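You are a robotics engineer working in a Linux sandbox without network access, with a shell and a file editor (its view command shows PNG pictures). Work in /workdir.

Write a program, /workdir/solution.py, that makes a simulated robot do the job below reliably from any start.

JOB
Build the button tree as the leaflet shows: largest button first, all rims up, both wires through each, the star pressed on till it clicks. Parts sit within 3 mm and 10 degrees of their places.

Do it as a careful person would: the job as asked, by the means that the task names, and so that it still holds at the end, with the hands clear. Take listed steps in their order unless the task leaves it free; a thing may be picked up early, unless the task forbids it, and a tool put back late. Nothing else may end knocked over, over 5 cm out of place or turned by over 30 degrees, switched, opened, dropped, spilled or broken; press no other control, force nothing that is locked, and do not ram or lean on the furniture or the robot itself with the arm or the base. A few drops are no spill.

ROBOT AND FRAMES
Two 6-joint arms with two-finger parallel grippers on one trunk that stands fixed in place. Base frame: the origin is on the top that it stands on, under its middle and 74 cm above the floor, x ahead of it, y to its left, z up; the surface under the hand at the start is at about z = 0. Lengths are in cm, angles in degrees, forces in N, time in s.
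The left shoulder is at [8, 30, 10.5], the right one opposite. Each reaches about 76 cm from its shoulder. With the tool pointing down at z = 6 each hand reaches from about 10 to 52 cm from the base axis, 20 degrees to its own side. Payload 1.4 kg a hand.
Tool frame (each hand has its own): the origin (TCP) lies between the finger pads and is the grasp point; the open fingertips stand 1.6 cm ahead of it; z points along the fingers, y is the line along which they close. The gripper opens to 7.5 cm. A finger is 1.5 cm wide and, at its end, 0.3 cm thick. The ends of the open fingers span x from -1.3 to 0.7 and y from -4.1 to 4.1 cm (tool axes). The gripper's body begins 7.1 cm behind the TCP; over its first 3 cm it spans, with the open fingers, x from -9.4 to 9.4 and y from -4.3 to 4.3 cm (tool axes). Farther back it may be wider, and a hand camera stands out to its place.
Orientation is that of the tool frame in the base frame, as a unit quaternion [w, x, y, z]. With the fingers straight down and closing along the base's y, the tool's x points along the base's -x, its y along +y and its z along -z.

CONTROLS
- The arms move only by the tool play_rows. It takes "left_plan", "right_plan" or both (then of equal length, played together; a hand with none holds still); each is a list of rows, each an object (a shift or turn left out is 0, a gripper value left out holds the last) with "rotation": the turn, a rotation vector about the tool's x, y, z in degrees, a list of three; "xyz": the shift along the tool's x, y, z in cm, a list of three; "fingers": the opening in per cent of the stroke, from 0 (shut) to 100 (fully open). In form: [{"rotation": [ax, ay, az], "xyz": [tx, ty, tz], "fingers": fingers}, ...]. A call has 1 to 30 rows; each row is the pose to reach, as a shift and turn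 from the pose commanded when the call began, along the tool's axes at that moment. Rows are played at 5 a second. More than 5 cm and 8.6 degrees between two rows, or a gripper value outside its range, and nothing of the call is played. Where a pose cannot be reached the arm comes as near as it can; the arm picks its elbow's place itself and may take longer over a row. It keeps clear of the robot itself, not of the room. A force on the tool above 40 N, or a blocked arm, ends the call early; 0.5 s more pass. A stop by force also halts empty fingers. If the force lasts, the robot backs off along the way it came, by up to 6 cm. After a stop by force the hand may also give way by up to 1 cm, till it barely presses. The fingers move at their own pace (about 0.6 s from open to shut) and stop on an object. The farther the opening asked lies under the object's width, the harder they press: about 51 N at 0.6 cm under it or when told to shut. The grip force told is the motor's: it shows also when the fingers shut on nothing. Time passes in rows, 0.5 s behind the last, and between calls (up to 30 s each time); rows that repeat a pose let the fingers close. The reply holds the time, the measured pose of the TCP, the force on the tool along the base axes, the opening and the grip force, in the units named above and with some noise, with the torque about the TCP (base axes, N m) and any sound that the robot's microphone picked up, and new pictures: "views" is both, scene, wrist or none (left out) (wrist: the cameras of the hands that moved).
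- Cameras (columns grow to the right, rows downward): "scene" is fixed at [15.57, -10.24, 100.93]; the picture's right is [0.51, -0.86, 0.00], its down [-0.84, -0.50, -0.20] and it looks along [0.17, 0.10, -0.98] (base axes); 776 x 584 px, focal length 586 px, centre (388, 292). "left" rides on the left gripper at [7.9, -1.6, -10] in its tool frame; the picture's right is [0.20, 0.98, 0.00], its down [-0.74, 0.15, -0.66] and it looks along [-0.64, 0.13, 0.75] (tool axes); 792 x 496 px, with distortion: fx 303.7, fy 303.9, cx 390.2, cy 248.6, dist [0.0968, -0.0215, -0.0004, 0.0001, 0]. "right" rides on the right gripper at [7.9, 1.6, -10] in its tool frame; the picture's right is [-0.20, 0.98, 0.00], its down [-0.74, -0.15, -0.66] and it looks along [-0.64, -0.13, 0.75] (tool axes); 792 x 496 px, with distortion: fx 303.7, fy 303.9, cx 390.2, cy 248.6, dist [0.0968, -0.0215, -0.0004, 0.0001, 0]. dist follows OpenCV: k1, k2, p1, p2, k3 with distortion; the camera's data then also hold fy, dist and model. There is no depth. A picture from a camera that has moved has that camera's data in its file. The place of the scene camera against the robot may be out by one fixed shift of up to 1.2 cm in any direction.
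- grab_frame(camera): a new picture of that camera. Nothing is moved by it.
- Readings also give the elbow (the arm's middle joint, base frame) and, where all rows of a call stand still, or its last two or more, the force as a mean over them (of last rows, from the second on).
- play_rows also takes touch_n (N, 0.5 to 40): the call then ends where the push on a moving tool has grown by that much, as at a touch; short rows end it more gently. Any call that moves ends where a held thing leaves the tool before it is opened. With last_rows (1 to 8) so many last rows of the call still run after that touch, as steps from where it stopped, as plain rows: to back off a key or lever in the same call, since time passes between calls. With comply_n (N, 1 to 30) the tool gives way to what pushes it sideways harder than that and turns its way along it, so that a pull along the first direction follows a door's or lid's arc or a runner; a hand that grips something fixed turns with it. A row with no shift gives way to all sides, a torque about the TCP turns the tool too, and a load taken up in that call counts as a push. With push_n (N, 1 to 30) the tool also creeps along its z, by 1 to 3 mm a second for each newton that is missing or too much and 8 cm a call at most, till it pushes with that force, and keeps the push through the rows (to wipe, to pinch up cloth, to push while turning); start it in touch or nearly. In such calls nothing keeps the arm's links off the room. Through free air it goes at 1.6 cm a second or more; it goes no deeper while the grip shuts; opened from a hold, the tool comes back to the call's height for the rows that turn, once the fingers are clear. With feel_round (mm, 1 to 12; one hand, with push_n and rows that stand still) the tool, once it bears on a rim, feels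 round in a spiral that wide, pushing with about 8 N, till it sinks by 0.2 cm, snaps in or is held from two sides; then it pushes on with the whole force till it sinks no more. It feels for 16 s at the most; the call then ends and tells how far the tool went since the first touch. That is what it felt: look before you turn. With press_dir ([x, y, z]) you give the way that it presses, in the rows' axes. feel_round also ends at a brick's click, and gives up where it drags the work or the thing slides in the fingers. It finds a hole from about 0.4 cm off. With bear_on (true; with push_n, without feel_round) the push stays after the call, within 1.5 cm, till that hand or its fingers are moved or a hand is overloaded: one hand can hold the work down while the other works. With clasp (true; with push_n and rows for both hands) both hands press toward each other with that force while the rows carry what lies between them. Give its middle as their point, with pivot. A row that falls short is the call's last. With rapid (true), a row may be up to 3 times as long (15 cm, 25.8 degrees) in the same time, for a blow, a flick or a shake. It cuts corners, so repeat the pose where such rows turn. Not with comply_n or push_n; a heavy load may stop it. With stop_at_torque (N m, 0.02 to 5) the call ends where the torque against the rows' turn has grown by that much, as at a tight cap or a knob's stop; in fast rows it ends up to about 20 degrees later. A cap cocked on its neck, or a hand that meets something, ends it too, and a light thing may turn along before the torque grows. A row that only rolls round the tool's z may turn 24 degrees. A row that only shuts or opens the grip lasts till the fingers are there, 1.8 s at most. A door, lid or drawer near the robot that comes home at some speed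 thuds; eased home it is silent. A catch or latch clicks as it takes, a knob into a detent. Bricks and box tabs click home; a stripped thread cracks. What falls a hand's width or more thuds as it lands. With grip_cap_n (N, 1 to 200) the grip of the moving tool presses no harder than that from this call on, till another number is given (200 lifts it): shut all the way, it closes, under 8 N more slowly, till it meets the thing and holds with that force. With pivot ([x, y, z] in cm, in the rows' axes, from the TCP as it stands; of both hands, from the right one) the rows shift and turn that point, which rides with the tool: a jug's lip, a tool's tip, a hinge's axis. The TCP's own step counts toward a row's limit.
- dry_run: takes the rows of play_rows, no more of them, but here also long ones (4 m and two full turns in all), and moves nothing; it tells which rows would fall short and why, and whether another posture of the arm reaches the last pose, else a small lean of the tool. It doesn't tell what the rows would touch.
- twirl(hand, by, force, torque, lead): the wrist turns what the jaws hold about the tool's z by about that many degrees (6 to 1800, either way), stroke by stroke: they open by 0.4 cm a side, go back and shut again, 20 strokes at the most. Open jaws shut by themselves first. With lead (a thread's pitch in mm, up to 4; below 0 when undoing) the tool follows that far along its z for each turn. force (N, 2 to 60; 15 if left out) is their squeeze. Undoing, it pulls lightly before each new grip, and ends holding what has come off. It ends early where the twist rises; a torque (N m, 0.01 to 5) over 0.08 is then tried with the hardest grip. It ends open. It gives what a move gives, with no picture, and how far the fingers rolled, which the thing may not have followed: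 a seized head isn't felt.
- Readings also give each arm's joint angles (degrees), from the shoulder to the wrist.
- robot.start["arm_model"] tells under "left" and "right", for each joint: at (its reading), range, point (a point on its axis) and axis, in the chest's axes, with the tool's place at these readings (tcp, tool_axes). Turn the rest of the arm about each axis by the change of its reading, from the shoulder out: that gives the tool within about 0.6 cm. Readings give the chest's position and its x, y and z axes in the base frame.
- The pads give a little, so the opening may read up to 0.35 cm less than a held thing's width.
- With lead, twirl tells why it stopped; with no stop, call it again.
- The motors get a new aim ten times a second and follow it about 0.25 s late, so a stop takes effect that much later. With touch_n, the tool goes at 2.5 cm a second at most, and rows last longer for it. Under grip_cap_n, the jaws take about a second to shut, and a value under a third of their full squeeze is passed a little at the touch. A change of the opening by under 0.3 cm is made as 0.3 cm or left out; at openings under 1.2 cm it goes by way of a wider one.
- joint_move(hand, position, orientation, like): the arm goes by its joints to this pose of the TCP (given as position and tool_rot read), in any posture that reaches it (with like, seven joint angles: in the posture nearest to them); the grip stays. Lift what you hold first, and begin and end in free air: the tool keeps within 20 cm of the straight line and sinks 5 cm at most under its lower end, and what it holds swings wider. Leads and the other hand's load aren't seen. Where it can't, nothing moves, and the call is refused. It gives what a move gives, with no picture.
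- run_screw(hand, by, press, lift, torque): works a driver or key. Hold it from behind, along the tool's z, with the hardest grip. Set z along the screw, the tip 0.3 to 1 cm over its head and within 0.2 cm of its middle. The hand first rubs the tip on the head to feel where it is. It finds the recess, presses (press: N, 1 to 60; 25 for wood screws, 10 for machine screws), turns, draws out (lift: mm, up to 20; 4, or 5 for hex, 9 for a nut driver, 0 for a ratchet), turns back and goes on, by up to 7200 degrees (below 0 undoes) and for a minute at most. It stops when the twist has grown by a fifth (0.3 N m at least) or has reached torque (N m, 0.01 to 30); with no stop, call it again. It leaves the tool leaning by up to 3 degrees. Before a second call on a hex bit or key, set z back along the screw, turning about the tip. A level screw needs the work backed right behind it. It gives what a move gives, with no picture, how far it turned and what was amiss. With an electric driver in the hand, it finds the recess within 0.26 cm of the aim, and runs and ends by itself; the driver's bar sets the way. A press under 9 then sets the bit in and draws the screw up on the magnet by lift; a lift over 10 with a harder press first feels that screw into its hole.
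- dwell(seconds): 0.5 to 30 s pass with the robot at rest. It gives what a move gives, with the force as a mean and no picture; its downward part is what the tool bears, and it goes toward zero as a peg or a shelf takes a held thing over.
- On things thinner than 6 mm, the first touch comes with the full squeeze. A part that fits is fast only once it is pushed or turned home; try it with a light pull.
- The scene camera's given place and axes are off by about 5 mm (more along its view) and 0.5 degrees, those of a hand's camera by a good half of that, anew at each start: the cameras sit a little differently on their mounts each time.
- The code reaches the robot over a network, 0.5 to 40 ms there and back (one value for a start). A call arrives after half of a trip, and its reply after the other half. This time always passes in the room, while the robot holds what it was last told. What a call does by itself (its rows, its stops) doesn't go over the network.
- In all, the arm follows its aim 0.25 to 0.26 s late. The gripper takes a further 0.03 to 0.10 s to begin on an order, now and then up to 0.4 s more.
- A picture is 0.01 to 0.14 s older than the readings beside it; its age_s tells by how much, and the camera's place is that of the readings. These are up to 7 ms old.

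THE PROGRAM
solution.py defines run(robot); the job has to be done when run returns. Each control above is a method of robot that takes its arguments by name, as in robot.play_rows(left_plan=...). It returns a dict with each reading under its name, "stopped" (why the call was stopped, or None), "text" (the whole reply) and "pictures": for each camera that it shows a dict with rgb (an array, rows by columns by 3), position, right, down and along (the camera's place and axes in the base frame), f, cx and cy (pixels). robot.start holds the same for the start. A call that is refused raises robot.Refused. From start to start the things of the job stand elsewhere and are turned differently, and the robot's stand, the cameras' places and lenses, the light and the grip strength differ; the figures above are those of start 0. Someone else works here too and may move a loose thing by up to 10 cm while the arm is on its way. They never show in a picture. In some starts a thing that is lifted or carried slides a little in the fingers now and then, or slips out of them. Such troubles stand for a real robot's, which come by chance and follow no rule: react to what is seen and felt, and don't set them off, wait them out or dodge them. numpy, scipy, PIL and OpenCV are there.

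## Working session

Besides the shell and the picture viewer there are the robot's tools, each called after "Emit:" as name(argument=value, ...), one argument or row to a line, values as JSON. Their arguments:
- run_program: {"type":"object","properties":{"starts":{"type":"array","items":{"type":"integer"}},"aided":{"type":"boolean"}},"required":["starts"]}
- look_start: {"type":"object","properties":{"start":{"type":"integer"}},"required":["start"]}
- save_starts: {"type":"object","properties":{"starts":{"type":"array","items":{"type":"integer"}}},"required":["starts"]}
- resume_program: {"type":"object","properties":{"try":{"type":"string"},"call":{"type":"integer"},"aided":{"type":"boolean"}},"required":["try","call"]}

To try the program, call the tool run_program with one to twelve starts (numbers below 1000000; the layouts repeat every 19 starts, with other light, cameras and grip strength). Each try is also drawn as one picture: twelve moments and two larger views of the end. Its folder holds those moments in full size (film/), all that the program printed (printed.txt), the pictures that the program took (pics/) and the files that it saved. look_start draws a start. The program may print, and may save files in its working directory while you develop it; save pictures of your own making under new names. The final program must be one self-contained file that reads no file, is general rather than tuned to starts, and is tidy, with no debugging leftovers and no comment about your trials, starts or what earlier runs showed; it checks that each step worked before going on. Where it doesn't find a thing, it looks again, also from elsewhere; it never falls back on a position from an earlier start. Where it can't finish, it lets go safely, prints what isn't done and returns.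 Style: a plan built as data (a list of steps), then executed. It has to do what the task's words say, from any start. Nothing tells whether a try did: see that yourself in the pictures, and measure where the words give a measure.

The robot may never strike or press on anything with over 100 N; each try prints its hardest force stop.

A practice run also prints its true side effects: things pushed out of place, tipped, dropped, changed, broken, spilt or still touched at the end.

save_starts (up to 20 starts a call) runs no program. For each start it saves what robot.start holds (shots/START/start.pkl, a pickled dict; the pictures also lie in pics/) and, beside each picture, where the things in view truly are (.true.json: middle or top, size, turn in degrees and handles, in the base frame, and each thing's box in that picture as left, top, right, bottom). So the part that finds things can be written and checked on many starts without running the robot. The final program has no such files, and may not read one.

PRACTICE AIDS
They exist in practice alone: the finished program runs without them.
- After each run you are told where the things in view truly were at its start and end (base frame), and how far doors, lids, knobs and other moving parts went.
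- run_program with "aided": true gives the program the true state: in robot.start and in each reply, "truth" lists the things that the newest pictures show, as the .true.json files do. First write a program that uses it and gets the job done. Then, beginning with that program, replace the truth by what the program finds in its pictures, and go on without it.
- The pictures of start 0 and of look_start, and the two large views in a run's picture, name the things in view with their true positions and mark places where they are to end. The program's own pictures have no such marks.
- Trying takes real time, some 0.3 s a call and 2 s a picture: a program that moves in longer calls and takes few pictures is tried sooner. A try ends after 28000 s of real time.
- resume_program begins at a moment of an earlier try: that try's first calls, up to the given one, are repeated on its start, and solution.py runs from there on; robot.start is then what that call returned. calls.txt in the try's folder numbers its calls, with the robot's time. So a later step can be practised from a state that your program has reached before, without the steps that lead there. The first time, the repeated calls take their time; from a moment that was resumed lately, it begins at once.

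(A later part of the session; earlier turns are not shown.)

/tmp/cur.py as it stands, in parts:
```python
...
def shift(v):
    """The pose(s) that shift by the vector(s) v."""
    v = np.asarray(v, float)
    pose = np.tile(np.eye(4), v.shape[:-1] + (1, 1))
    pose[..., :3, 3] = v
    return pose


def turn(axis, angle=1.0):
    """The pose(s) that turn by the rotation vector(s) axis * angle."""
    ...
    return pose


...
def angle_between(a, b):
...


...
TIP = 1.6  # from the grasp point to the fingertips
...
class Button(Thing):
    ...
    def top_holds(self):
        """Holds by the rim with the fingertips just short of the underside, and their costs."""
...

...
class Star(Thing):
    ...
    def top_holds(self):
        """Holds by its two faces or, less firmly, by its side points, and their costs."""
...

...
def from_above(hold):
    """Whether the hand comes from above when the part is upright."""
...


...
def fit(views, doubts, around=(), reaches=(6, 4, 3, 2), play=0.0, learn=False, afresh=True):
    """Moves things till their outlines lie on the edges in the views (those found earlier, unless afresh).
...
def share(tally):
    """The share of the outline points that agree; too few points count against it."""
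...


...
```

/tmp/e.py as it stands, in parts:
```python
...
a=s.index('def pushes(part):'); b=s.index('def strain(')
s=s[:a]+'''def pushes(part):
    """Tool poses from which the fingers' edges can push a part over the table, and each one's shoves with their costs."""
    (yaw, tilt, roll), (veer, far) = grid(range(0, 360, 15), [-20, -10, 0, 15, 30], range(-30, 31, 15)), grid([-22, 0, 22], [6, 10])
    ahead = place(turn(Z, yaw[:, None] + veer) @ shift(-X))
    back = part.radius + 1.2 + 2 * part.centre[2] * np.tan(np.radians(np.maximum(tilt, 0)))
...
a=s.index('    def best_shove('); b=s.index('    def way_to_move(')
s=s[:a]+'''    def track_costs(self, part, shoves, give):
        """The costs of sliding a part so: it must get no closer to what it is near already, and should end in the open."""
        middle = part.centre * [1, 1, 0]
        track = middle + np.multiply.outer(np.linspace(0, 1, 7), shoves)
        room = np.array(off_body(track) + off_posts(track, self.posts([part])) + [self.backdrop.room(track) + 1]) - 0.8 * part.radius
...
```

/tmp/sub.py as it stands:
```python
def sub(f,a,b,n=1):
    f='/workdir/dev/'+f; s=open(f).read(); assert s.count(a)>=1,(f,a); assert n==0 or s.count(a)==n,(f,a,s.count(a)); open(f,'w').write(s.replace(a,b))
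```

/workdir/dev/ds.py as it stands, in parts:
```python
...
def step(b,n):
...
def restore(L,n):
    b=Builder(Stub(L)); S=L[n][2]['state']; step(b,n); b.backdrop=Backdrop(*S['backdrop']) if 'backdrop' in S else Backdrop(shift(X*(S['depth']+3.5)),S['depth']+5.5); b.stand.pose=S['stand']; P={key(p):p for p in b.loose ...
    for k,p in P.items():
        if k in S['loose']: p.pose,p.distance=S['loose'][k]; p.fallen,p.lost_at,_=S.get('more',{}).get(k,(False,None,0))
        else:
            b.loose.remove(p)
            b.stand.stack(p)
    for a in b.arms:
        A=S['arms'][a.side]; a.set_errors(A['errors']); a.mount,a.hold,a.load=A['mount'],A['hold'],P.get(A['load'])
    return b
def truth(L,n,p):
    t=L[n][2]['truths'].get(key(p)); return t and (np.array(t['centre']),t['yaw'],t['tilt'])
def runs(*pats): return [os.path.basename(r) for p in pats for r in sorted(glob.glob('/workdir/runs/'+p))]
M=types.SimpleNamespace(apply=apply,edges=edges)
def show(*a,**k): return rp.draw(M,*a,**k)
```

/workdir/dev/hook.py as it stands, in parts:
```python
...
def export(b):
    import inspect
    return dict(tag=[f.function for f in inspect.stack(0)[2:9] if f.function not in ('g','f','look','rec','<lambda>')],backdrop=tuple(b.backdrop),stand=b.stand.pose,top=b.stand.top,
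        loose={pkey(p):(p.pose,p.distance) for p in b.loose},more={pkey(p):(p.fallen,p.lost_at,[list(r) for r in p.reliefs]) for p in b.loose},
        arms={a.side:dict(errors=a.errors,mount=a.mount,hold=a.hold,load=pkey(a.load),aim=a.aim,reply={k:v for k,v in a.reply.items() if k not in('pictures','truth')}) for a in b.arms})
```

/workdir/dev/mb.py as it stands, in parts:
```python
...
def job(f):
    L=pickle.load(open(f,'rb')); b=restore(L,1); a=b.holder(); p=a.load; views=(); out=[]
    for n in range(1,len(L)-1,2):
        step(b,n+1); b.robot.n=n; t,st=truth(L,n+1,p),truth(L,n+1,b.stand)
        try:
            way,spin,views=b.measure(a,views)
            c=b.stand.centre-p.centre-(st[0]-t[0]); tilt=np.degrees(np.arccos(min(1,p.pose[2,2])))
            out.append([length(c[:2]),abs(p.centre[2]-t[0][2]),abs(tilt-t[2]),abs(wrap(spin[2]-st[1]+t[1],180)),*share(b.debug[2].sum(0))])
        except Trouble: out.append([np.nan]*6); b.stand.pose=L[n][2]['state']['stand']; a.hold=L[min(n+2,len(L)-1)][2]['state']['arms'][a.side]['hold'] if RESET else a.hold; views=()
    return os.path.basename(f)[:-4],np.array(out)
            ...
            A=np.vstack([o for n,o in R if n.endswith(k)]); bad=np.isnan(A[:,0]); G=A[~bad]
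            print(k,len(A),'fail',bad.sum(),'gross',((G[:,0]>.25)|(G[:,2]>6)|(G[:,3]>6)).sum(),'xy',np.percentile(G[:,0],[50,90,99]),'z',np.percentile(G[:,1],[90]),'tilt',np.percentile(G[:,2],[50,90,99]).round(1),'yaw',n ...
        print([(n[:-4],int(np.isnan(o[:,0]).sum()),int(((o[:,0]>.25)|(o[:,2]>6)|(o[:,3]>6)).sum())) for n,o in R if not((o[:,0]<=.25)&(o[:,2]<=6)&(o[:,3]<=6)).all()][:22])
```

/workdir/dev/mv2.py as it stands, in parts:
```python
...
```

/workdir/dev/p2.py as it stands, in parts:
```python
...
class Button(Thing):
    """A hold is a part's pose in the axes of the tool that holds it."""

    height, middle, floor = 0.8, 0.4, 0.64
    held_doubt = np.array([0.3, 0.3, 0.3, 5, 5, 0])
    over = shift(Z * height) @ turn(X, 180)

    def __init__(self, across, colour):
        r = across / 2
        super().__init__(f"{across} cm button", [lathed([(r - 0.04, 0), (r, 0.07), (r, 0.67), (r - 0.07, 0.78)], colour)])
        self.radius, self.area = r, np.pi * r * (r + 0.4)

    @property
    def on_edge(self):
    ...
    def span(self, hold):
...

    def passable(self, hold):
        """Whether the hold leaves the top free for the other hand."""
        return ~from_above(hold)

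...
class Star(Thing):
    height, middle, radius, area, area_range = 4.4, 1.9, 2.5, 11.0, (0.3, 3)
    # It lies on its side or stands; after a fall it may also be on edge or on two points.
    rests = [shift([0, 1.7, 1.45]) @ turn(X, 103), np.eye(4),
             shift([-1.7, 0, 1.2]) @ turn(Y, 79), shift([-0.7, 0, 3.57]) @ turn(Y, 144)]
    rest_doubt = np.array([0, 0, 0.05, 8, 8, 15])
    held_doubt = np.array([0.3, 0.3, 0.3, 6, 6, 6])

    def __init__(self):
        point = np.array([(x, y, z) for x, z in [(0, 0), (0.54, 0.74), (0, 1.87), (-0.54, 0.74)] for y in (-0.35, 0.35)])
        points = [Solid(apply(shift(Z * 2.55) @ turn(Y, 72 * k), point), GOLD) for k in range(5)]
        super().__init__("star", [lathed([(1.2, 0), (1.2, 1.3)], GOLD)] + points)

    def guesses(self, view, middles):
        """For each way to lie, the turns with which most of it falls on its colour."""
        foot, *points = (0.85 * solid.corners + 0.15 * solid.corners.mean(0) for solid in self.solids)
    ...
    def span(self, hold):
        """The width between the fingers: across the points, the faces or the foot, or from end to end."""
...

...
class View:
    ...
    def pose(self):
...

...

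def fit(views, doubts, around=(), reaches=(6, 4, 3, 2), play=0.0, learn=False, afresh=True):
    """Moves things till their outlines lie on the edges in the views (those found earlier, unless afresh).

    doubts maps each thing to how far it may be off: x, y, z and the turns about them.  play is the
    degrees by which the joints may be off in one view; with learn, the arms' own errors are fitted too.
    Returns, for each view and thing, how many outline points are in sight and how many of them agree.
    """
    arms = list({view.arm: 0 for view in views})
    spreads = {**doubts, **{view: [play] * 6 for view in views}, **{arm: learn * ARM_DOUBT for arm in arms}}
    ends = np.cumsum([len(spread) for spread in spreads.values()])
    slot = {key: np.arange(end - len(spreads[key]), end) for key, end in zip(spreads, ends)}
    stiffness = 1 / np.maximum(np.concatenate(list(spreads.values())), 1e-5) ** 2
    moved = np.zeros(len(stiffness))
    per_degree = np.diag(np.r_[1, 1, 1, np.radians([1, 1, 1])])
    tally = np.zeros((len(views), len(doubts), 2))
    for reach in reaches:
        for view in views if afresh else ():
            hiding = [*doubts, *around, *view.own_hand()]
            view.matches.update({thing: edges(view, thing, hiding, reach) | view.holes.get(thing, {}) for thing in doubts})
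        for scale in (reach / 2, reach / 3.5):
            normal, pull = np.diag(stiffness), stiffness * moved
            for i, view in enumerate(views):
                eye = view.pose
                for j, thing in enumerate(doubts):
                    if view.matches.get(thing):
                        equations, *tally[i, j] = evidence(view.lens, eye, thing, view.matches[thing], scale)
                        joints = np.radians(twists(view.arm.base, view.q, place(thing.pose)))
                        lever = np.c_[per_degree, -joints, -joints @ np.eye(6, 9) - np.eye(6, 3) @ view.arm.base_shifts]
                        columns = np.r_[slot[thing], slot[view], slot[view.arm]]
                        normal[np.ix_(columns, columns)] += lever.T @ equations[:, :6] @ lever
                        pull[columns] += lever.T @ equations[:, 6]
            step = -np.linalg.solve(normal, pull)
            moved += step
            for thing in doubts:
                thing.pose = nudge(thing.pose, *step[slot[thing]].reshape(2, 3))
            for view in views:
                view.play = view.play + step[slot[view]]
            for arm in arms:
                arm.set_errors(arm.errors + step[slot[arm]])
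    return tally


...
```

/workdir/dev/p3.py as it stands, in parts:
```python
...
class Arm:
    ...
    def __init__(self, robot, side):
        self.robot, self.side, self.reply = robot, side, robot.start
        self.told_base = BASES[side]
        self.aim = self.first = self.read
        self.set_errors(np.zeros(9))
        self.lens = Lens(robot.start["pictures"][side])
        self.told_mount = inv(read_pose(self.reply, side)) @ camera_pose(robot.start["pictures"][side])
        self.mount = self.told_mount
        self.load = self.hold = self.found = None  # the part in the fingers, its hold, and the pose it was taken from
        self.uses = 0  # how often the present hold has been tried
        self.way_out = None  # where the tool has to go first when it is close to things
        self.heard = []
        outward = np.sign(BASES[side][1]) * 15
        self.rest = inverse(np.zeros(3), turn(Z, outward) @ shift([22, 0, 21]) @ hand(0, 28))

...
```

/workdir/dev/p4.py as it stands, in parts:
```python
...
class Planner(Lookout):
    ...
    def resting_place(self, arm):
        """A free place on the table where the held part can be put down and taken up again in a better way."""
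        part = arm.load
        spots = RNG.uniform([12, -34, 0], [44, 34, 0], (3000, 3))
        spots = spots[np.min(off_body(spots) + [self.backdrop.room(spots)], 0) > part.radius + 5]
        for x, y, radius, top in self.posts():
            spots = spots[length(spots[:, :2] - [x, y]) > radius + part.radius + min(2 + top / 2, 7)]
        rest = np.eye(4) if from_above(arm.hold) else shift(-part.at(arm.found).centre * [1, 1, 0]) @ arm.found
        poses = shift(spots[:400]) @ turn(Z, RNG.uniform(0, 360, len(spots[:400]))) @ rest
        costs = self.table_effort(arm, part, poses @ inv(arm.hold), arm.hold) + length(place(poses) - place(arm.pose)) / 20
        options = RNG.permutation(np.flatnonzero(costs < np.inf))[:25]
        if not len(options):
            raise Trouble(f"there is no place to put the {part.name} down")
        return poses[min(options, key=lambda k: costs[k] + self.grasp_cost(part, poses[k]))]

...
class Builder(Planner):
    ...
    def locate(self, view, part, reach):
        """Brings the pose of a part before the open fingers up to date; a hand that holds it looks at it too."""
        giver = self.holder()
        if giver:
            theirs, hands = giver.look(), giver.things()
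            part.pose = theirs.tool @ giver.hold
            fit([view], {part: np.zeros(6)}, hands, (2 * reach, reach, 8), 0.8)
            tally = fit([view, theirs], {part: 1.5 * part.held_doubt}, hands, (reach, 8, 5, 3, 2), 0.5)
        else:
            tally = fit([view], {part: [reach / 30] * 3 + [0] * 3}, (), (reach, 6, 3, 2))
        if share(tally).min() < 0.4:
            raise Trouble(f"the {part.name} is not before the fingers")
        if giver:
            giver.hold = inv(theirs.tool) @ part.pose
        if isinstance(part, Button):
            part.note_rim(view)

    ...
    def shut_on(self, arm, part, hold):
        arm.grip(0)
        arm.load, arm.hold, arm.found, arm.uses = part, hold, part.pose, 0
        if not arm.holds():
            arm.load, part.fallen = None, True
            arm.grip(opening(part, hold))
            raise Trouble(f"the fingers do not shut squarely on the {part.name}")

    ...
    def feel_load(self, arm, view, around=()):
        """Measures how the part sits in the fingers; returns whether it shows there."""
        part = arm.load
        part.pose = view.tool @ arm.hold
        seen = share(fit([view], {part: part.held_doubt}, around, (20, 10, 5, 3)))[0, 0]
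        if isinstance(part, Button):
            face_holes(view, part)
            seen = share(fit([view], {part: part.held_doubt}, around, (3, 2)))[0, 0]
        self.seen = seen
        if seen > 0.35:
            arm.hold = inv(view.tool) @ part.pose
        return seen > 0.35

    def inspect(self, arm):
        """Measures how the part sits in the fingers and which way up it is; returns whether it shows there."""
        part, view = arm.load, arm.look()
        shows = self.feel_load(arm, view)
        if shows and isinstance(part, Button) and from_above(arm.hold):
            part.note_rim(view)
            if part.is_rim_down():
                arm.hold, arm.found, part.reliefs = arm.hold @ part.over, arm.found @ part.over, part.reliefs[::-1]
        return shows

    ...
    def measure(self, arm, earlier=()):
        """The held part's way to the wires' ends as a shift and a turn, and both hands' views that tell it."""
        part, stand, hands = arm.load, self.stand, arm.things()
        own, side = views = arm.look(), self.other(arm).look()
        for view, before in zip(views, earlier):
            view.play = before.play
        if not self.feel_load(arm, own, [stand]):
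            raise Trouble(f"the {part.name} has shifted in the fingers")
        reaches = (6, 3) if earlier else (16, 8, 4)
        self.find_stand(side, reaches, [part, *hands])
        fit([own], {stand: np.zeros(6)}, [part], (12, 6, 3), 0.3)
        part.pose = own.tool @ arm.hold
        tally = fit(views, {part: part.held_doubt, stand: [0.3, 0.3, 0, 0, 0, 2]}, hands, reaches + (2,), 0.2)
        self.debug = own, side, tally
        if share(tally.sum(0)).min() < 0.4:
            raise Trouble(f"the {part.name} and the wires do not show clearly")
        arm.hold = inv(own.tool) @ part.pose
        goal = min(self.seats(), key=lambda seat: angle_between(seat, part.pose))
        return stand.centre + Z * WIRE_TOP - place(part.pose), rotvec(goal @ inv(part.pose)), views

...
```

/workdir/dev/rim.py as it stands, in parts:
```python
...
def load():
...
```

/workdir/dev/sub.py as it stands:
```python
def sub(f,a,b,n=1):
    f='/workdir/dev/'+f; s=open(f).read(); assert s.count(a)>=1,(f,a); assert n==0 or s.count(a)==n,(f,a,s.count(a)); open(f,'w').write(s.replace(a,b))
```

View /tmp/m.png

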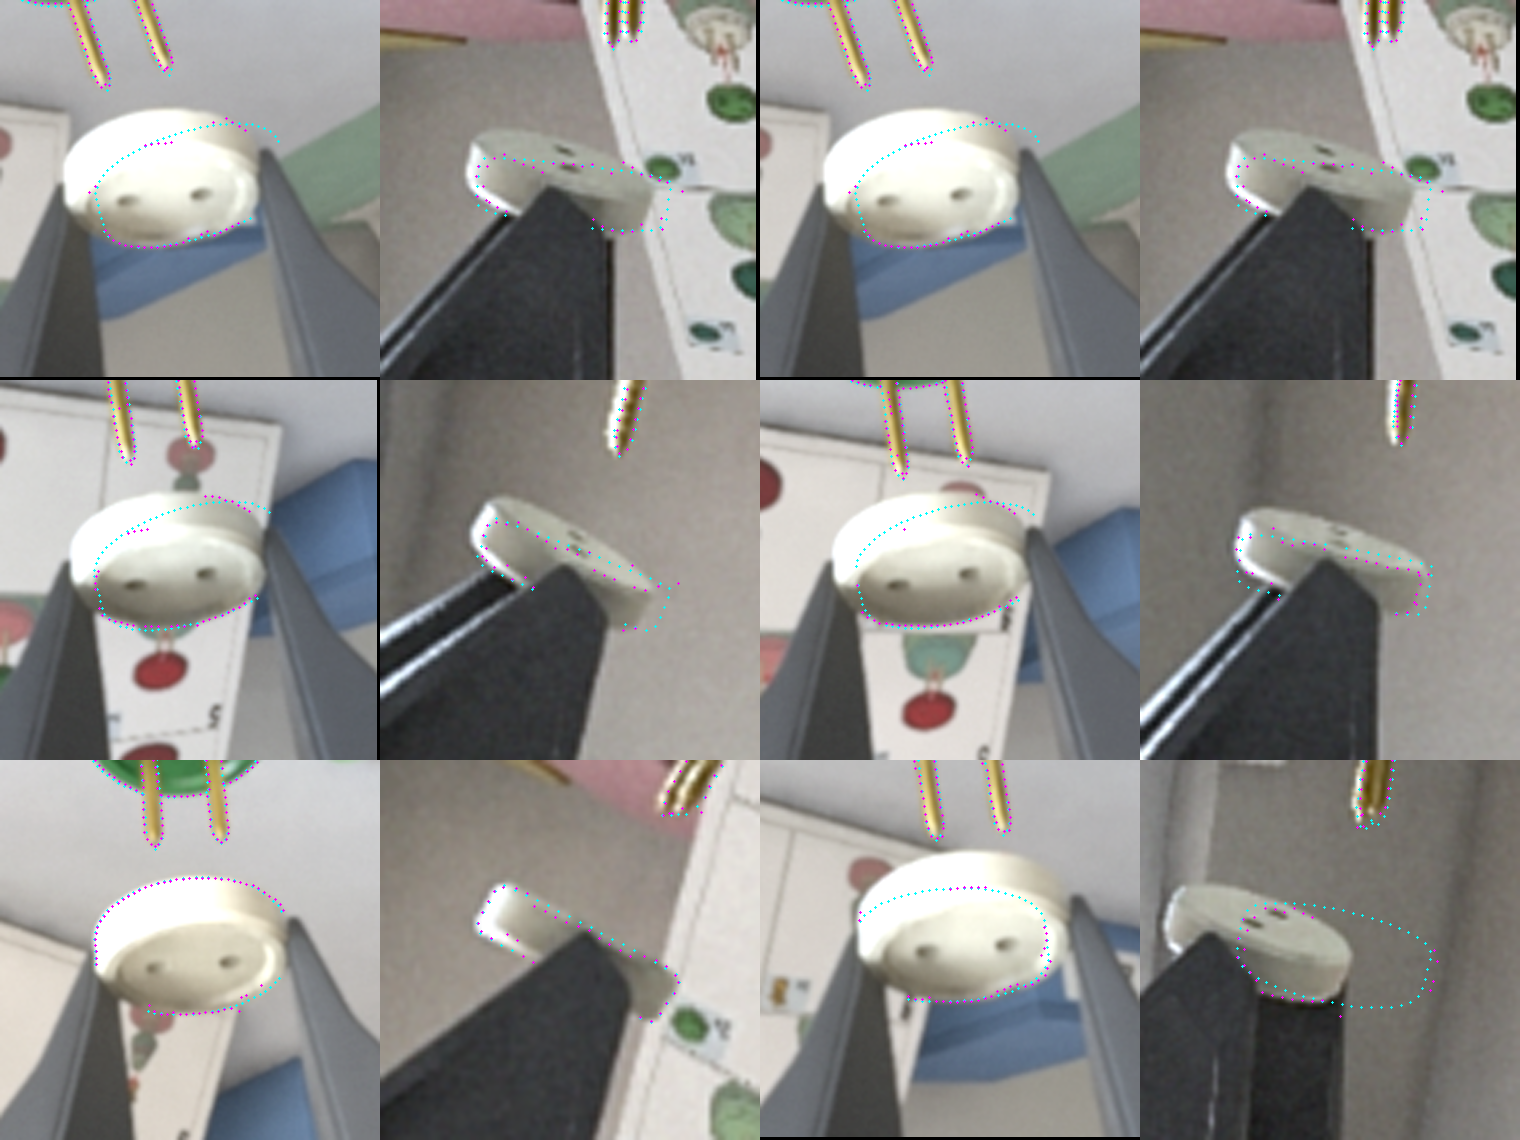

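```bash
cd /workdir/dev; export OMP_NUM_THREADS=1; python3 - <<'E'
from sub import sub
sub('p4.py',"""        part = arm.load
        part.pose = view.tool @ arm.hold
        seen = share(fit([view], {part: part.held_doubt}, around, (20, 10, 5, 3)))[0, 0]
        if isinstance(part, Button):
""","""        part, fits = arm.load, []
        slips = shift(Z * TIP) @ turn(Y, [0, 20, -20]) @ shift(-Z * TIP)  # it may have turned between the pads
        for hold in [arm.hold, *slips @ arm.first_hold]:
            part.pose = view.tool @ hold
            fits.append((share(fit([view], {part: part.held_doubt}, around, (20, 10, 5, 3)))[0, 0], part.pose))
            if fits[-1][0] > 0.7:
                break
        seen, part.pose = max(fits, key=lambda pair: pair[0])
        if isinstance(part, Button):
""")
sub('p4.py',"""        arm.load, arm.hold, arm.found, arm.uses = part, hold, part.pose, 0
""","""        arm.load, arm.hold, arm.first_hold, arm.found, arm.uses = part, hold, hold, part.pose, 0
""")
sub('p3.py',"""        self.load = self.hold = self.found = None  # the part in the fingers, its hold, and the pose it was taken from
""","""        self.load = self.found = None  # the part in the fingers, and the pose that it was taken from
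        self.hold = self.first_hold = None  # its hold as last measured, and as it was taken
""")
sub('p4.py',"""                arm.hold, arm.found, part.reliefs = arm.hold @ part.over, arm.found @ part.over, part.reliefs[::-1]
""","""                arm.hold, arm.first_hold, arm.found = np.array([arm.hold, arm.first_hold, arm.found]) @ part.over
                part.reliefs = part.reliefs[::-1]
""")
# bench: the first hold is the nearest planned one
sub('ds.py',"""A['mount'],A['hold'],P.get(A['load'])
""","""A['mount'],A['hold'],P.get(A['load'])
        if a.load:
            if A.get('first_hold') is not None: a.first_hold=A['first_hold']
            elif isinstance(a.load,Button) and from_above(a.hold):
                H,c=a.load.top_holds(); a.first_hold=H[(angle_between(H,a.hold)+100*c).argmin()]
            else: a.first_hold=a.hold
""")
sub('hook.py',"hold=a.hold,load","hold=a.hold,first_hold=a.first_hold,load")
E
time python3 mb.py run 3.2
```

```text
3.2 227 fail 0 gross 10 xy [0.08 0.13 0.26] z [0.09] tilt [0.5 1.2 3.2] yaw [4.1 7.8] sh [0.6  0.67 0.77]
[('024_start203_441', 0, 1), ('030_start306_322', 0, 1), ('030_start310_380', 0, 2), ('030_start310_654', 0, 6)]
real	0m39.641s
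user	1m16.228s
sys	0m0.787s
```

```bash
cd /workdir/dev; export OMP_NUM_THREADS=1; python3 - <<'E'
from sub import sub
sub('mb.py',"*share(b.debug[2].sum(0))])","share(b.debug[2])[1,0],n==1])")
sub('mb.py',"np.percentile(G[:,4],[2,10,50]))","np.percentile(G[:,4],[2,10,50]),'first',np.percentile(G[G[:,5]>0,0],[50,90,100]))")
E
time python3 mb.py run > /tmp/base.txt; cat /tmp/base.txt
```

```text
2.6 136 fail 0 gross 5 xy [0.06 0.11 0.16] z [0.08] tilt [  0.5   1.5 178. ] yaw [3.1 4.4] sh [0.48 0.55 0.67] first [0.07 0.11 0.16]
3.2 227 fail 0 gross 10 xy [0.08 0.13 0.26] z [0.09] tilt [0.5 1.2 3.2] yaw [4.1 7.8] sh [0.27 0.38 0.55] first [0.08 0.12 0.43]
3.8 146 fail 1 gross 1 xy [0.06 0.1  0.14] z [0.07] tilt [0.4 0.8 1. ] yaw [3.2 4.9] sh [0.53 0.6  0.71] first [0.06 0.08 0.09]
4.3 145 fail 0 gross 0 xy [0.06 0.1  0.15] z [0.07] tilt [0.3 0.8 2.5] yaw [3. 5.] sh [0.48 0.6  0.74] first [0.06 0.11 0.15]
4.8 148 fail 0 gross 1 xy [0.06 0.11 0.17] z [0.09] tilt [0.4 1.  2.6] yaw [2.7 5.7] sh [0.43 0.51 0.71] first [0.07 0.11 0.24]
5.3 160 fail 0 gross 1 xy [0.06 0.1  0.14] z [0.08] tilt [0.4 1.2 2. ] yaw [2.7 3.6] sh [0.45 0.55 0.77] first [0.06 0.11 0.13]
5.8 166 fail 0 gross 6 xy [0.06 0.11 1.15] z [0.09] tilt [0.4 0.8 2.5] yaw [2.3 4.1] sh [0.38 0.51 0.65] first [0.05 0.11 1.09]
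treestar 138 fail 4 gross 6 xy [0.05 0.11 0.12] z [0.45] tilt [0.4 0.9 1.8] yaw [4.1 6.6] sh [0.66 0.7  0.78] first [0.05 0.11 0.11]
[('023_start118_295', 1, 0), ('023_start118_414', 0, 1), ('023_start118_495_tree', 1, 0), ('023_start132_130', 0, 1), ('023_start132_478_tree', 0, 3), ('024_start201_1237', 0, 4), ('024_start203_441', 0, 1), ('024_start204_370', 0, 1), ('024_start204_606_tree', 3, 0), ('029_start225_112', 0, 6), ('029_start225_381', 0, 1), ('029_start226_1249_tree', 0, 1), ('030_start306_322', 0, 1), ('030_start309_503_tree', 0, 2), ('030_start310_380', 0, 2), ('030_start310_654', 0, 6)]
real	3m22.907s
user	6m36.877s
sys	0m4.170s
```

```bash
cd /workdir/dev; export OMP_NUM_THREADS=1; n=0; for k in 023_start118_295 023_start118_495 024_start204_606 029_start225_112 023_start132_130 030_start309_503; do echo $k; python3 mv2.py $k 9 2>&1 | cut -c1-110; cp /tmp/m.png /tmp/m_$n.png; n=$((n+1)); done
```

```text
023_start118_295
1 the stand is not where it was None
Traceback (most recent call last):
  File "/workdir/dev/mv2.py", line 17, in <module>
    sheet(ims,4)
    ~~~~~^^^^^^^
  File "/workdir/dev/dv.py", line 26, in sheet
    h=max(i.shape[0] for i in ims); w=max(i.shape[1] for i in ims); M=np.zeros((h*(-(-len(ims)//cols)),w*cols,
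ValueError: max() iterable argument is empty
023_start118_495
1 the star and the wires do not show clearly [0.35 0.27 0.65 0.46]
3 err [-0.03  0.02] z -0.35 tilt 0.3/1 yaw 2.5 [0.82 0.81 0.84 0.52] seen 0.89
5 err [ 0.03 -0.02] z -0.37 tilt 0.8/1 yaw 0.8 [0.81 0.77 0.82 0.62] seen 0.85
7 err [0.01 0.01] z -0.37 tilt 0.8/1 yaw 0.5 [0.79 0.8  0.77 0.71] seen 0.85
024_start204_606
1 the stand is not where it was None
3 the stand is not where it was None
5 the stand is not where it was None
7 err [-0.01  0.01] z -0.37 tilt 1.2/1 yaw -0.9 [0.85 0.67 0.79 0.42] seen 0.85
9 err [-0.02 -0.03] z -0.37 tilt 1.4/1 yaw -0.6 [0.85 0.67 0.77 0.53] seen 0.85
11 err [0.03 0.06] z -0.37 tilt 1.2/1 yaw -1.1 [0.86 0.71 0.72 0.68] seen 0.88
029_start225_112
1 err [ 0.02 -0.02] z -0.40 tilt 6.7/6 yaw 1.3 [0.86 0.76 0.77 0.77] seen 0.85
3 err [-0.02  0.02] z -0.42 tilt 1.1/1 yaw 2.1 [0.84 0.75 0.74 0.79] seen 0.83
5 err [-0.    0.01] z -0.38 tilt 1.0/1 yaw 0.5 [0.83 0.77 0.72 0.77] seen 0.83
7 err [ 0.07 -0.01] z -0.48 tilt 0.5/0 yaw -0.2 [0.84 0.78 0.67 0.76] seen 0.84
023_start132_130
1 err [0.04 0.01] z 0.00 tilt 0.7/1 yaw 0.1 [0.92 0.82 0.83 0.81] seen 0.92
3 err [0.04 0.01] z 0.00 tilt 0.7/0 yaw 1.2 [0.91 0.85 0.77 0.83] seen 0.93
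5 err [0.03 0.07] z -0.02 tilt 0.6/0 yaw 1.0 [0.93 0.84 0.81 0.82] seen 0.93
7 err [-0.02  0.03] z 0.08 tilt 0.7/0 yaw 1.3 [0.93 0.84 0.83 0.83] seen 0.93
9 err [-0.01  0.01] z 0.05 tilt 0.8/0 yaw 11.1 [0.93 0.85 0.85 0.78] seen 0.93
030_start309_503
1 err [-0.    0.04] z -0.34 tilt 5.4/4 yaw -1.5 [0.79 0.78 0.66 0.76] seen 0.86
3 err [-0.03  0.04] z -0.43 tilt 1.9/1 yaw 2.1 [0.86 0.81 0.83 0.79] seen 0.87
5 err [ 0.05 -0.04] z -0.48 tilt 0.7/0 yaw 5.4 [0.78 0.85 0.8  0.77] seen 0.83
7 err [ 0.   -0.05] z -0.45 tilt 0.3/0 yaw 7.3 [0.81 0.86 0.82 0.77] seen 0.86
9 err [-0.03  0.04] z -0.46 tilt 1.3/1 yaw 6.4 [0.84 0.78 0.71 0.77] seen 0.87
11 err [-0.  0.] z -0.38 tilt 0.8/1 yaw 4.5 [0.77 0.85 0.67 0.79] seen 0.85
13 err [0.05 0.02] z -0.44 tilt 0.8/1 yaw 4.4 [0.8  0.87 0.6  0.75] seen 0.86
```

```bash
cd /workdir/dev; export OMP_NUM_THREADS=1; python3 mv2.py 029_start225_112_ 9 2>&1 | cut -c1-110; sed -n '/star/,$p' /workdir/runs/030_start309/say.txt | awk '/close_in star/{f=1} f' | cut -c1-210 | head -60
```

```text
1 err [ 0.27 -1.05] z 0.10 tilt 2.7/1 yaw -0.9 [0.72 0.29 0.59 0.89] seen 0.68
3 err [ 0.21 -1.17] z 0.09 tilt 0.9/1 yaw -0.1 [0.68 0.3  0.65 0.89] seen 0.73
5 err [ 0.25 -1.14] z 0.06 tilt 0.4/0 yaw -1.8 [0.68 0.26 0.59 0.89] seen 0.70
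7 err [ 0.27 -1.1 ] z 0.07 tilt 0.4/0 yaw -2.2 [0.69 0.27 0.61 0.89] seen 0.74
9 err [ 0.32 -1.02] z 0.11 tilt 0.1/0 yaw -0.6 [0.66 0.26 0.55 0.9 ] seen 0.73
11 err [ 0.21 -1.07] z 0.15 tilt 1.0/0 yaw -0.7 [0.65 0.24 0.33 0.89] seen 0.66
[514s #460-469 cpu0.1] close_in star right w 4.2 at [ 23.3  -19.99   2.21] tilt 10 q [ 30. -11.  48.  45.   1.  -9.] star: e[-0.15  0.14] z1.16 yaw e-1 F [-2.4 -2.5 -0.4]
[516s #471-471 cpu0.4] pin_stand stand: e[0.3  0.04] z-0.00 yaw e-0 n5
[516s #472-472 cpu0.0] feel_load True seen 0.83 hold [ 0.63 -0.01  0.46] w 2.28 tilt 102.8 star: e[-0.22  0.05] z5.76 yaw e-0 truth (array([ 24.9, -19. ,   5.3]), 127.0, 103)
[516s #472-472 cpu0.6] meeting [   8.14   28.78    4.8     0.56 1200.    748.  ]
[520s #474-474 cpu0.0] feel_load True seen 0.87 hold [ 0.65 -0.01  0.42] w 2.28 tilt 71.3 star: e[ 0.19 -0.14] z10.39 yaw e-0 truth (array([ 34.3, -14.2,  11. ]), 176.0, 71)
[534s #477-490 cpu0.3] close_in star left w 2.49 at [ 33.45 -13.04  11.36] tilt 84 q [-52.  22.  42. -58.  -3. -68.] star: e[-0.69  0.49] z10.57 yaw e1 F [-4.3  5.7  1.6]
[538s #472-493 cpu1.2] hand_over 
[538s #494-494 cpu0.0] feel_load True seen 0.66 hold [ 1.02 -0.07  4.01] w 0.73 tilt 73.1 star: e[ 0.25 -0.57] z10.40 yaw e-3 truth (array([ 35.1, -15. ,  11. ]), 176.0, 72)
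[556s #494-502 cpu0.6] approach 
   #504 way [-0.17  0.5  -2.07] spin [4.9 2.3 1.5] sh [0.79 0.78 0.66 0.76] true way [-0.1  0.3] z 17.2 yaw 3 tilt 4 F [1.1 0.3 1.4] 
   #511 way [-0.06  0.06 -0.78] spin [ 0.5 -1.9  3.1] sh [0.86 0.81 0.83 0.79] true way [-0.1  0. ] z 16.0 yaw 1 tilt 1 F [-2.1  0.4 -2. ] 
   #516 way [-0.05 -0.12 -0.32] spin [ 0.7 -0.   3.4] sh [0.78 0.85 0.8  0.77] true way [-0.1 -0.1] z 15.6 yaw -2 tilt 0 F [1.3 0.  1. ] 
   #523 way [ 0.01  0.06 -0.25] spin [ 0.2 -0.2  5.3] sh [0.81 0.86 0.82 0.77] true way [0.  0.1] z 15.5 yaw -2 tilt 0 F [2.4 0.2 1. ] 
   #526 way [-0.27  0.16 -1.14] spin [0.6 1.1 4.4] sh [0.84 0.78 0.71 0.77] true way [-0.2  0.1] z 16.4 yaw -2 tilt 1 F [-1.7  0.3 -1.3] 
   #533 way [ 0.02 -0.01 -0.32] spin [-0.3 -0.7 -1.5] sh [0.77 0.85 0.67 0.79] true way [0. 0.] z 15.5 yaw -6 tilt 1 F [-0.2 -0.8  0.3] 
   #534 true way [-0.1  0. ] z 15.5 yaw -6 tilt 1 F [ 0.1 -0.2  0.2] 
   #536 true way [-0.1  0. ] z 15.2 yaw -6 tilt 1 F [-3.4  1.  -1.7] 
   #537 true way [-0.1  0. ] z 15.1 yaw -6 tilt 1 F [ 0.7 -1.1  0.3] 
   #538 true way [-0.1  0. ] z 14.9 yaw -6 tilt 1 F [0.6 0.7 8.3] 
   #540 way [-0.02  0.02  0.34] spin [-0.1 -0.8 -1.6] sh [0.8  0.87 0.6  0.75] true way [-0.1  0. ] z 14.9 yaw -6 tilt 1 F [0.6 0.7 8.3] 
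[577s #502-540 cpu3.0] thread 
   #541 true way [0. 0.] z 14.9 yaw -6 tilt 0 F [-0.7  4.7 16.6] 
   #542 true way [0. 0.] z 14.9 yaw -6 tilt 1 F [-1.4  6.7 22.7] 
   #547 true way [-0.1  0. ] z 14.9 yaw -6 tilt 1 F [-4.4  8.3 27.1] 
[587s #552] press TROUBLE the left arm was stopped: stopped in row 1 (left hand): the force on the tool passed its limit at 41 N (the readings are from after the stop); the commanded pose is now the measured on
[588s #552-553 cpu0.0] recover 
[588s #553-553 cpu0.5] pin_stand stand: e[0.31 0.13] z-0.00 yaw e-0 n5
[588s #554-554 cpu0.0] feel_load True seen 0.87 hold [ 0.7  -0.    4.56] w 0.7 tilt 4.3 star: e[ 0.11 -0.21] z15.88 yaw e-7 truth (array([37.3, 11.8, 18.4]), 93.0, 3)
[596s #554-559 cpu0.6] approach 
   #561 way [-0.04 -0.16 -2.26] spin [ 2.5  0.7 -6.9] sh [0.78 0.75 0.88 0.74] true way [-0.1 -0.3] z 17.5 yaw -7 tilt 2 F [-1.6  0.6 -2.2] 
   #568 way [-0.06 -0.04 -0.9 ] spin [0.8 0.7 0. ] sh [0.84 0.85 0.85 0.89] true way [-0.1 -0.1] z 16.1 yaw -1 tilt 1 F [ 2.  -0.5  2.2] 
   #575 way [ 0.03 -0.   -0.27] spin [0.6 0.3 0. ] sh [0.8  0.87 0.83 0.88] true way [ 0.  -0.1] z 15.5 yaw -1 tilt 1 F [2.5 0.2 1. ] 
   #577 true way [0. 0.] z 15.4 yaw -1 tilt 1 F [-2.9  0.9 -1.4] 
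   #578 true way [0. 0.] z 15.2 yaw -1 tilt 1 F [ 1.  -0.4  1.8] 
   #579 true way [0. 0.] z 15.0 yaw -1 tilt 1 F [0.8 0.5 0.3] 
   #580 true way [0. 0.] z 14.6 yaw 0 tilt 1 F [2.3 0.3 0.4] 
   #582 way [0.01 0.06 0.64] spin [ 0.2  0.3 -0.1] sh [0.82 0.91 0.86 0.88] true way [0. 0.] z 14.6 yaw 0 tilt 1 F [2.3 0.3 0.4] 
[609s #559-582 cpu2.0] thread 
   #583 true way [0. 0.] z 14.2 yaw 0 tilt 0 F [ 2.6 -0.6  1.9] 
   #585 true way [0. 0.] z 14.2 yaw 0 tilt 0 F [-0.3  2.   7.6] 
   #590 true way [0. 0.] z 14.1 yaw 0 tilt 0 F [-1.3  6.5 16.8] 
[617s #583-591 cpu0.0] press 
[620s #595-595 cpu0.4] is_seated True z 11.81 [0.85 0.62 0.84 0.88] truth (array([36.8, 12. , 14.1]), 87.0, 0)
end t 628.0 calls 597 cpu 66.91345677
```

```bash
cd /workdir/dev; export OMP_NUM_THREADS=1; grep -n -B3 -A22 '#113 \|#11[0-9] way' /workdir/runs/029_start225/say.txt | cut -c1-200 | head -40; python3 mv2.py 029_start225_112_ 1 >/dev/null; cp /tmp/m.png /tmp/m_0.png;  python3 mv2.py 030_start309_503 6 >/dev/null; python3 - <<'E'
import cv2,numpy as np
a=cv2.imread('/tmp/m_0.png'); b=cv2.imread('/tmp/m.png')
a=np.pad(a,((0,0),(0,max(0,b.shape[1]-a.shape[1])),(0,0)))[:,:b.shape[1]]
cv2.imwrite('/tmp/m.png',np.vstack([a,b[380:]]))
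E
```

```text
45-[175s #105-105 cpu0.0] feel_load True seen 0.82 hold [ 0.55 -0.01  1.86] w 5.66 tilt 88.5 5.8 cm button: e[0.08 0.37] z20.81 yaw e2 truth (array([29.7,  2.6, 20.5]), -170.0, 89)
46-[175s #104-105 cpu0.1] inspect relief [[25.2, 25.1, 30.9, 34.4], [0.7, 0.8, 0.6]] above True
47-[188s #105-111 cpu1.3] approach 
48:   #113 way [ 0.03  0.31 -1.96] spin [1.2 1.1 0.4] sh [0.7  0.94 0.72 0.89] true way [0.  0.3] z 15.2 yaw 1 tilt 1 F [0.7 0.4 1.5] 
49-   #120 way [-0.08 -0.11 -0.85] spin [-0.2  0.6 -0.2] sh [0.87 0.89 0.78 0.89] true way [-0.1 -0.1] z 14.1 yaw 0 tilt 1 F [3.7 3.1 0.7] 
50-   #127 way [ 0.08 -0.05 -0.31] spin [ 0.1  0.1 -2.3] sh [0.86 0.87 0.82 0.89] true way [ 0.  -0.1] z 13.6 yaw 0 tilt 0 F [-1.5 -0.4 -1.9] 
51-   #134 way [ 0.05 -0.07 -0.31] spin [ 0.1  0.2 -2.4] sh [0.85 0.87 0.82 0.9 ] true way [ 0.  -0.1] z 13.6 yaw 0 tilt 0 F [ 0.5 -0.6  0.4] 
52-   #141 way [ 0.02 -0.07 -0.12] spin [ 0.1  0.1 -1.1] sh [0.84 0.88 0.78 0.91] true way [ 0.  -0.1] z 13.4 yaw 0 tilt 0 F [ 0.3  0.2 -0.9] 
53-   #143 true way [0. 0.] z 13.3 yaw 0 tilt 0 F [-1.4 -1.1 -2. ] 
54-   #144 true way [0. 0.] z 13.1 yaw 0 tilt 0 F [3.1 1.9 1.8] 
55-   #145 true way [0. 0.] z 12.9 yaw 0 tilt 0 F [3.2 1.7 0.8] 
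56-   #146 true way [0. 0.] z 12.5 yaw 0 tilt 0 F [3.5 3.  1.6] 
57-   #148 way [-0.02  0.04  0.78] spin [ 1.1 -0.1 -1.1] sh [0.53 0.87 0.74 0.88] true way [0. 0.] z 12.5 yaw 0 tilt 0 F [3.5 3.  1.6] 
58-[209s #111-148 cpu2.2] thread 
59-   #155 true way [0. 0.] z 6.9 yaw 0 tilt 1 F [-0.3 -0.7  2.1] 
60-[221s #159-159 cpu0.2] is_seated True z 6.23 [0.77 0.84 0.87 0.84] truth (array([40.8,  4.6,  6.6]), -179.0, 0)
61-[221s #159-159 cpu0.3] pin_stand stand: e[0.24 0.1 ] z-0.00 yaw e-0 n4
62-[229s #162-162 cpu0.3] pin_stand stand: e[0.3  0.11] z-0.00 yaw e-1 n5
63-[229s #159-162 cpu1.7] hover cost 0.8 left shove None
64-[238s #162-172 cpu0.2] close_in 5.3 cm button left w 7.06 at [21.25  1.27  1.77] tilt 25 q [-60.   5.  34.  27.  -4.  10.] 5.3 cm button: e[ 0.03 -0.7 ] z0.14 yaw e1 F [-1.6  2.1 -0.3]
65-[241s #174-174 cpu0.3] pin_stand stand: e[0.33 0.16] z-0.00 yaw e-1 n5
66-[241s #175-175 cpu0.0] feel_load True seen 0.91 hold [ 0.52 -0.01  1.81] w 5.15 tilt 0.5 5.3 cm button: e[ 0.2  -0.51] z4.49 yaw e1 truth (array([21.3,  1.2,  4.7]), 149.0, 0)
67-DROP 5.3 cm button from [33.25 24.02 16.42] stand 20.6 to [([33.4, 24.1, 0.4], 0, 'stand 20.6')]
68-[252s #181] approach TROUBLE dropped
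69-[253s #182-182 cpu0.3] pin_stand stand: e[0.36 0.19] z-0.00 yaw e-1 n5
70-[253s #181-182 cpu0.3] recover 
```

View /tmp/m.png

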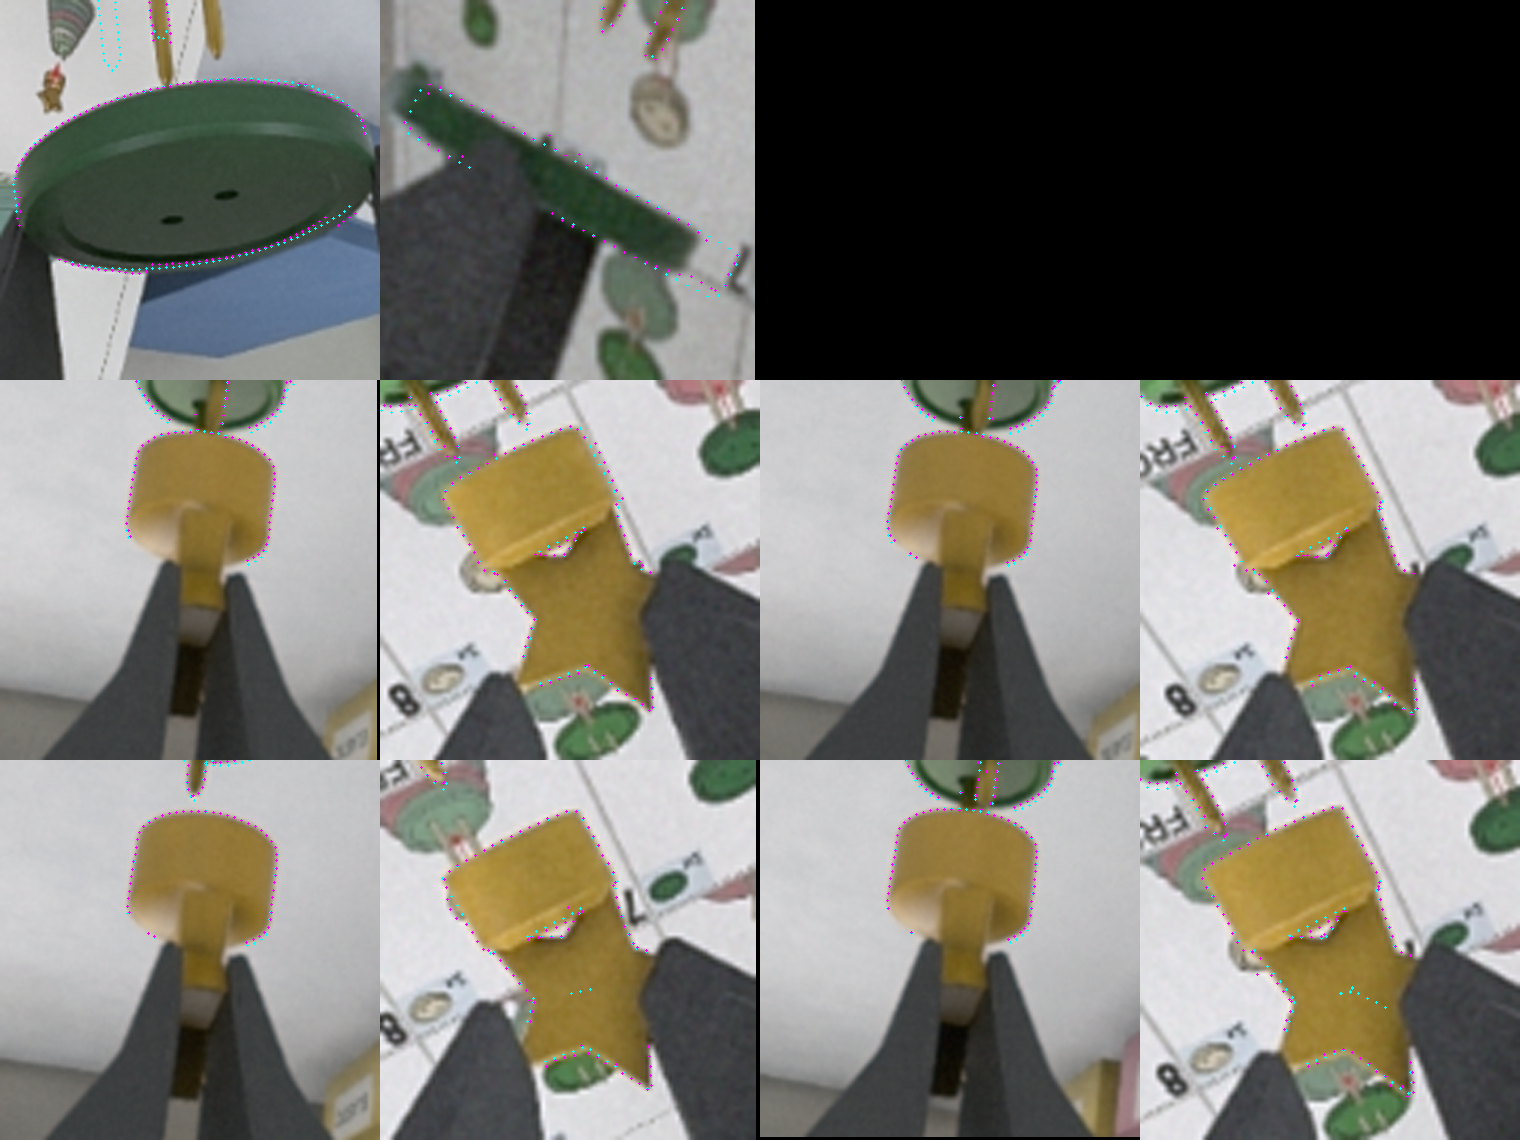

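```bash
cd /workdir/dev; export OMP_NUM_THREADS=1; python3 - <<'E'
from sub import sub
sub('p2.py',"play=0.0, learn=False, afresh=True):","play=0.0, learn=False, afresh=True, held=False):")
sub('p2.py',"""    doubts maps each thing to how far it may be off: x, y, z and the turns about them.  play is the
    degrees by which the joints may be off in one view; with learn, the arms' own errors are fitted too.
""","""    doubts maps each thing to how far it may be off along and about the base axes or, if held, its own.
    play is the degrees by which the joints may be off in one view; with learn, the arms' errors are fitted too.
""")
sub('p2.py',"""    per_degree = np.diag(np.r_[1, 1, 1, np.radians([1, 1, 1])])
""","""    per_degree = np.diag(np.r_[1, 1, 1, np.radians([1, 1, 1])])
    axes = {thing: np.kron(np.eye(2), thing.pose[:3, :3] if held else np.eye(3)) for thing in doubts}
""")
sub('p2.py',"lever = np.c_[per_degree, -joints,","lever = np.c_[per_degree @ axes[thing], -joints,")
sub('p2.py',"*step[slot[thing]].reshape(2, 3))","*(axes[thing] @ step[slot[thing]]).reshape(2, 3))")
sub('p2.py',"""    held_doubt = np.array([0.3, 0.3, 0.3, 5, 5, 0])
""","")
sub('p2.py',"""    held_doubt = np.array([0.3, 0.3, 0.3, 6, 6, 6])
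""","")
sub('p2.py',"""    def passable(self, hold):
        \"\"\"Whether the hold leaves""","""    def held_doubt(self, hold):
        return np.array([0.3, 0.3, 0.3, 5, 5, 0])

    def passable(self, hold):
        \"\"\"Whether the hold leaves""")
sub('p2.py',"""    def passable(self, hold):
        return self.span(hold) == 2.4
""","""    def held_doubt(self, hold):
        \"\"\"Pads that lie on its faces let it turn about one axis only.\"\"\"
        return np.array([0.3, 0.3, 0.3, 1, 6, 0.4] if self.span(hold) == 0.7 else [0.3, 0.3, 0.3, 6, 6, 6])

    def passable(self, hold):
        return self.span(hold) == 2.4
""")
sub('p4.py',"tally = fit([view, theirs], {part: 1.5 * part.held_doubt}, hands, (reach, 8, 5, 3, 2), 0.5)","tally = fit([view, theirs], {part: 1.5 * part.held_doubt(giver.hold)}, hands, (reach, 8, 5, 3, 2), 0.5, held=True)")
sub('p4.py',"""        part, fits = arm.load, []
""","""        part, fits, doubt = arm.load, [], arm.load.held_doubt(arm.hold)
""")
sub('p4.py',"share(fit([view], {part: part.held_doubt}, around, (20, 10, 5, 3)))","share(fit([view], {part: doubt}, around, (20, 10, 5, 3), held=True))")
sub('p4.py',"share(fit([view], {part: part.held_doubt}, around, (3, 2)))","share(fit([view], {part: doubt}, around, (3, 2), held=True))")
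sub('p4.py',"""        fit([own], {stand: np.zeros(6)}, [part], (12, 6, 3), 0.3)
        part.pose = own.tool @ arm.hold
        tally = fit(views, {part: part.held_doubt, stand: [0.3, 0.3, 0, 0, 0, 2]}, hands, reaches + (2,), 0.2)
""","""        fit([own], {stand: np.zeros(6)}, [part], (12, 6, 3) if earlier else (30, 12, 6, 3), 0.3)
        part.pose = own.tool @ arm.hold
        doubts = {part: part.held_doubt(arm.hold), stand: [0.3, 0.3, 0, 0, 0, 2]}
        tally = fit(views, doubts, hands, reaches + (2,), 0.2, held=True)
""")
sub('ds.py',"""            else: a.first_hold=a.hold
""","""            elif from_above(a.hold):
                H,c=a.load.top_holds(); a.first_hold=a.hold=H[angle_between(H,a.hold).argmin()]
            else: a.first_hold=a.hold
""")
sub('mb.py',"share(b.debug[2])[1,0],n==1])","share(b.debug[2])[1,0],n==1,*share(b.debug[2]).ravel()[[0,1,3]]])")
sub('mb.py',"[np.nan]*6","[np.nan]*9")
sub('mb.py',"np.percentile(G[G[:,5]>0,0],[50,90,100]))","np.percentile(G[G[:,5]>0,0],[50,90,100]),'min sh',G[:,6:].min(0),'own stand',np.percentile(G[:,7],[2,10]))")
E
time python3 mb.py run
```

```text
2.6 136 fail 0 gross 4 xy [0.06 0.11 0.15] z [0.08] tilt [  0.5   1.4 178. ] yaw [2.8 4.4] sh [0.49 0.55 0.66] first [0.07 0.11 0.16] min sh [0.69 0.67 0.46] own stand [0.69 0.72]
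3.2 227 fail 0 gross 12 xy [0.08 0.13 0.27] z [0.09] tilt [0.5 1.2 3.3] yaw [4.  6.5] sh [0.27 0.38 0.55] first [0.08 0.13 0.42] min sh [0.58 0.62 0.47] own stand [0.64 0.71]
3.8 146 fail 1 gross 0 xy [0.06 0.09 0.14] z [0.07] tilt [0.4 0.8 0.9] yaw [2.9 4.6] sh [0.53 0.6  0.71] first [0.07 0.08 0.09] min sh [0.53 0.66 0.53] own stand [0.67 0.71]
4.3 145 fail 0 gross 0 xy [0.06 0.1  0.15] z [0.07] tilt [0.3 0.8 2.6] yaw [3. 5.] sh [0.49 0.6  0.74] first [0.06 0.11 0.15] min sh [0.68 0.61 0.55] own stand [0.62 0.68]
4.8 148 fail 0 gross 2 xy [0.06 0.11 0.2 ] z [0.08] tilt [0.4 1.1 2.6] yaw [2.6 5.9] sh [0.43 0.53 0.71] first [0.07 0.12 0.24] min sh [0.55 0.5  0.65] own stand [0.54 0.6 ]
5.3 160 fail 0 gross 1 xy [0.06 0.1  0.13] z [0.08] tilt [0.4 1.2 2. ] yaw [2.6 3.3] sh [0.44 0.55 0.77] first [0.06 0.11 0.13] min sh [0.53 0.69 0.7 ] own stand [0.74 0.77]
5.8 166 fail 0 gross 0 xy [0.05 0.1  0.15] z [0.08] tilt [0.4 0.8 2.5] yaw [2.4 4.4] sh [0.4  0.5  0.66] first [0.05 0.1  0.18] min sh [0.51 0.78 0.71] own stand [0.81 0.83]
treestar 138 fail 3 gross 0 xy [0.05 0.1  0.13] z [0.45] tilt [0.3 0.7 1.3] yaw [2.6 4.6] sh [0.63 0.7  0.77] first [0.05 0.11 0.13] min sh [0.73 0.58 0.41] own stand [0.63 0.68]
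[('023_start118_295', 1, 0), ('023_start132_130', 0, 1), ('024_start201_1237', 0, 4), ('024_start203_441', 0, 1), ('024_start204_606_tree', 3, 0), ('029_start225_381', 0, 1), ('030_start306_322', 0, 1), ('030_start308_184', 0, 1), ('030_start310_380', 0, 2), ('030_start310_654', 0, 8)]
real	3m9.809s
user	6m12.010s
sys	0m2.968s
```

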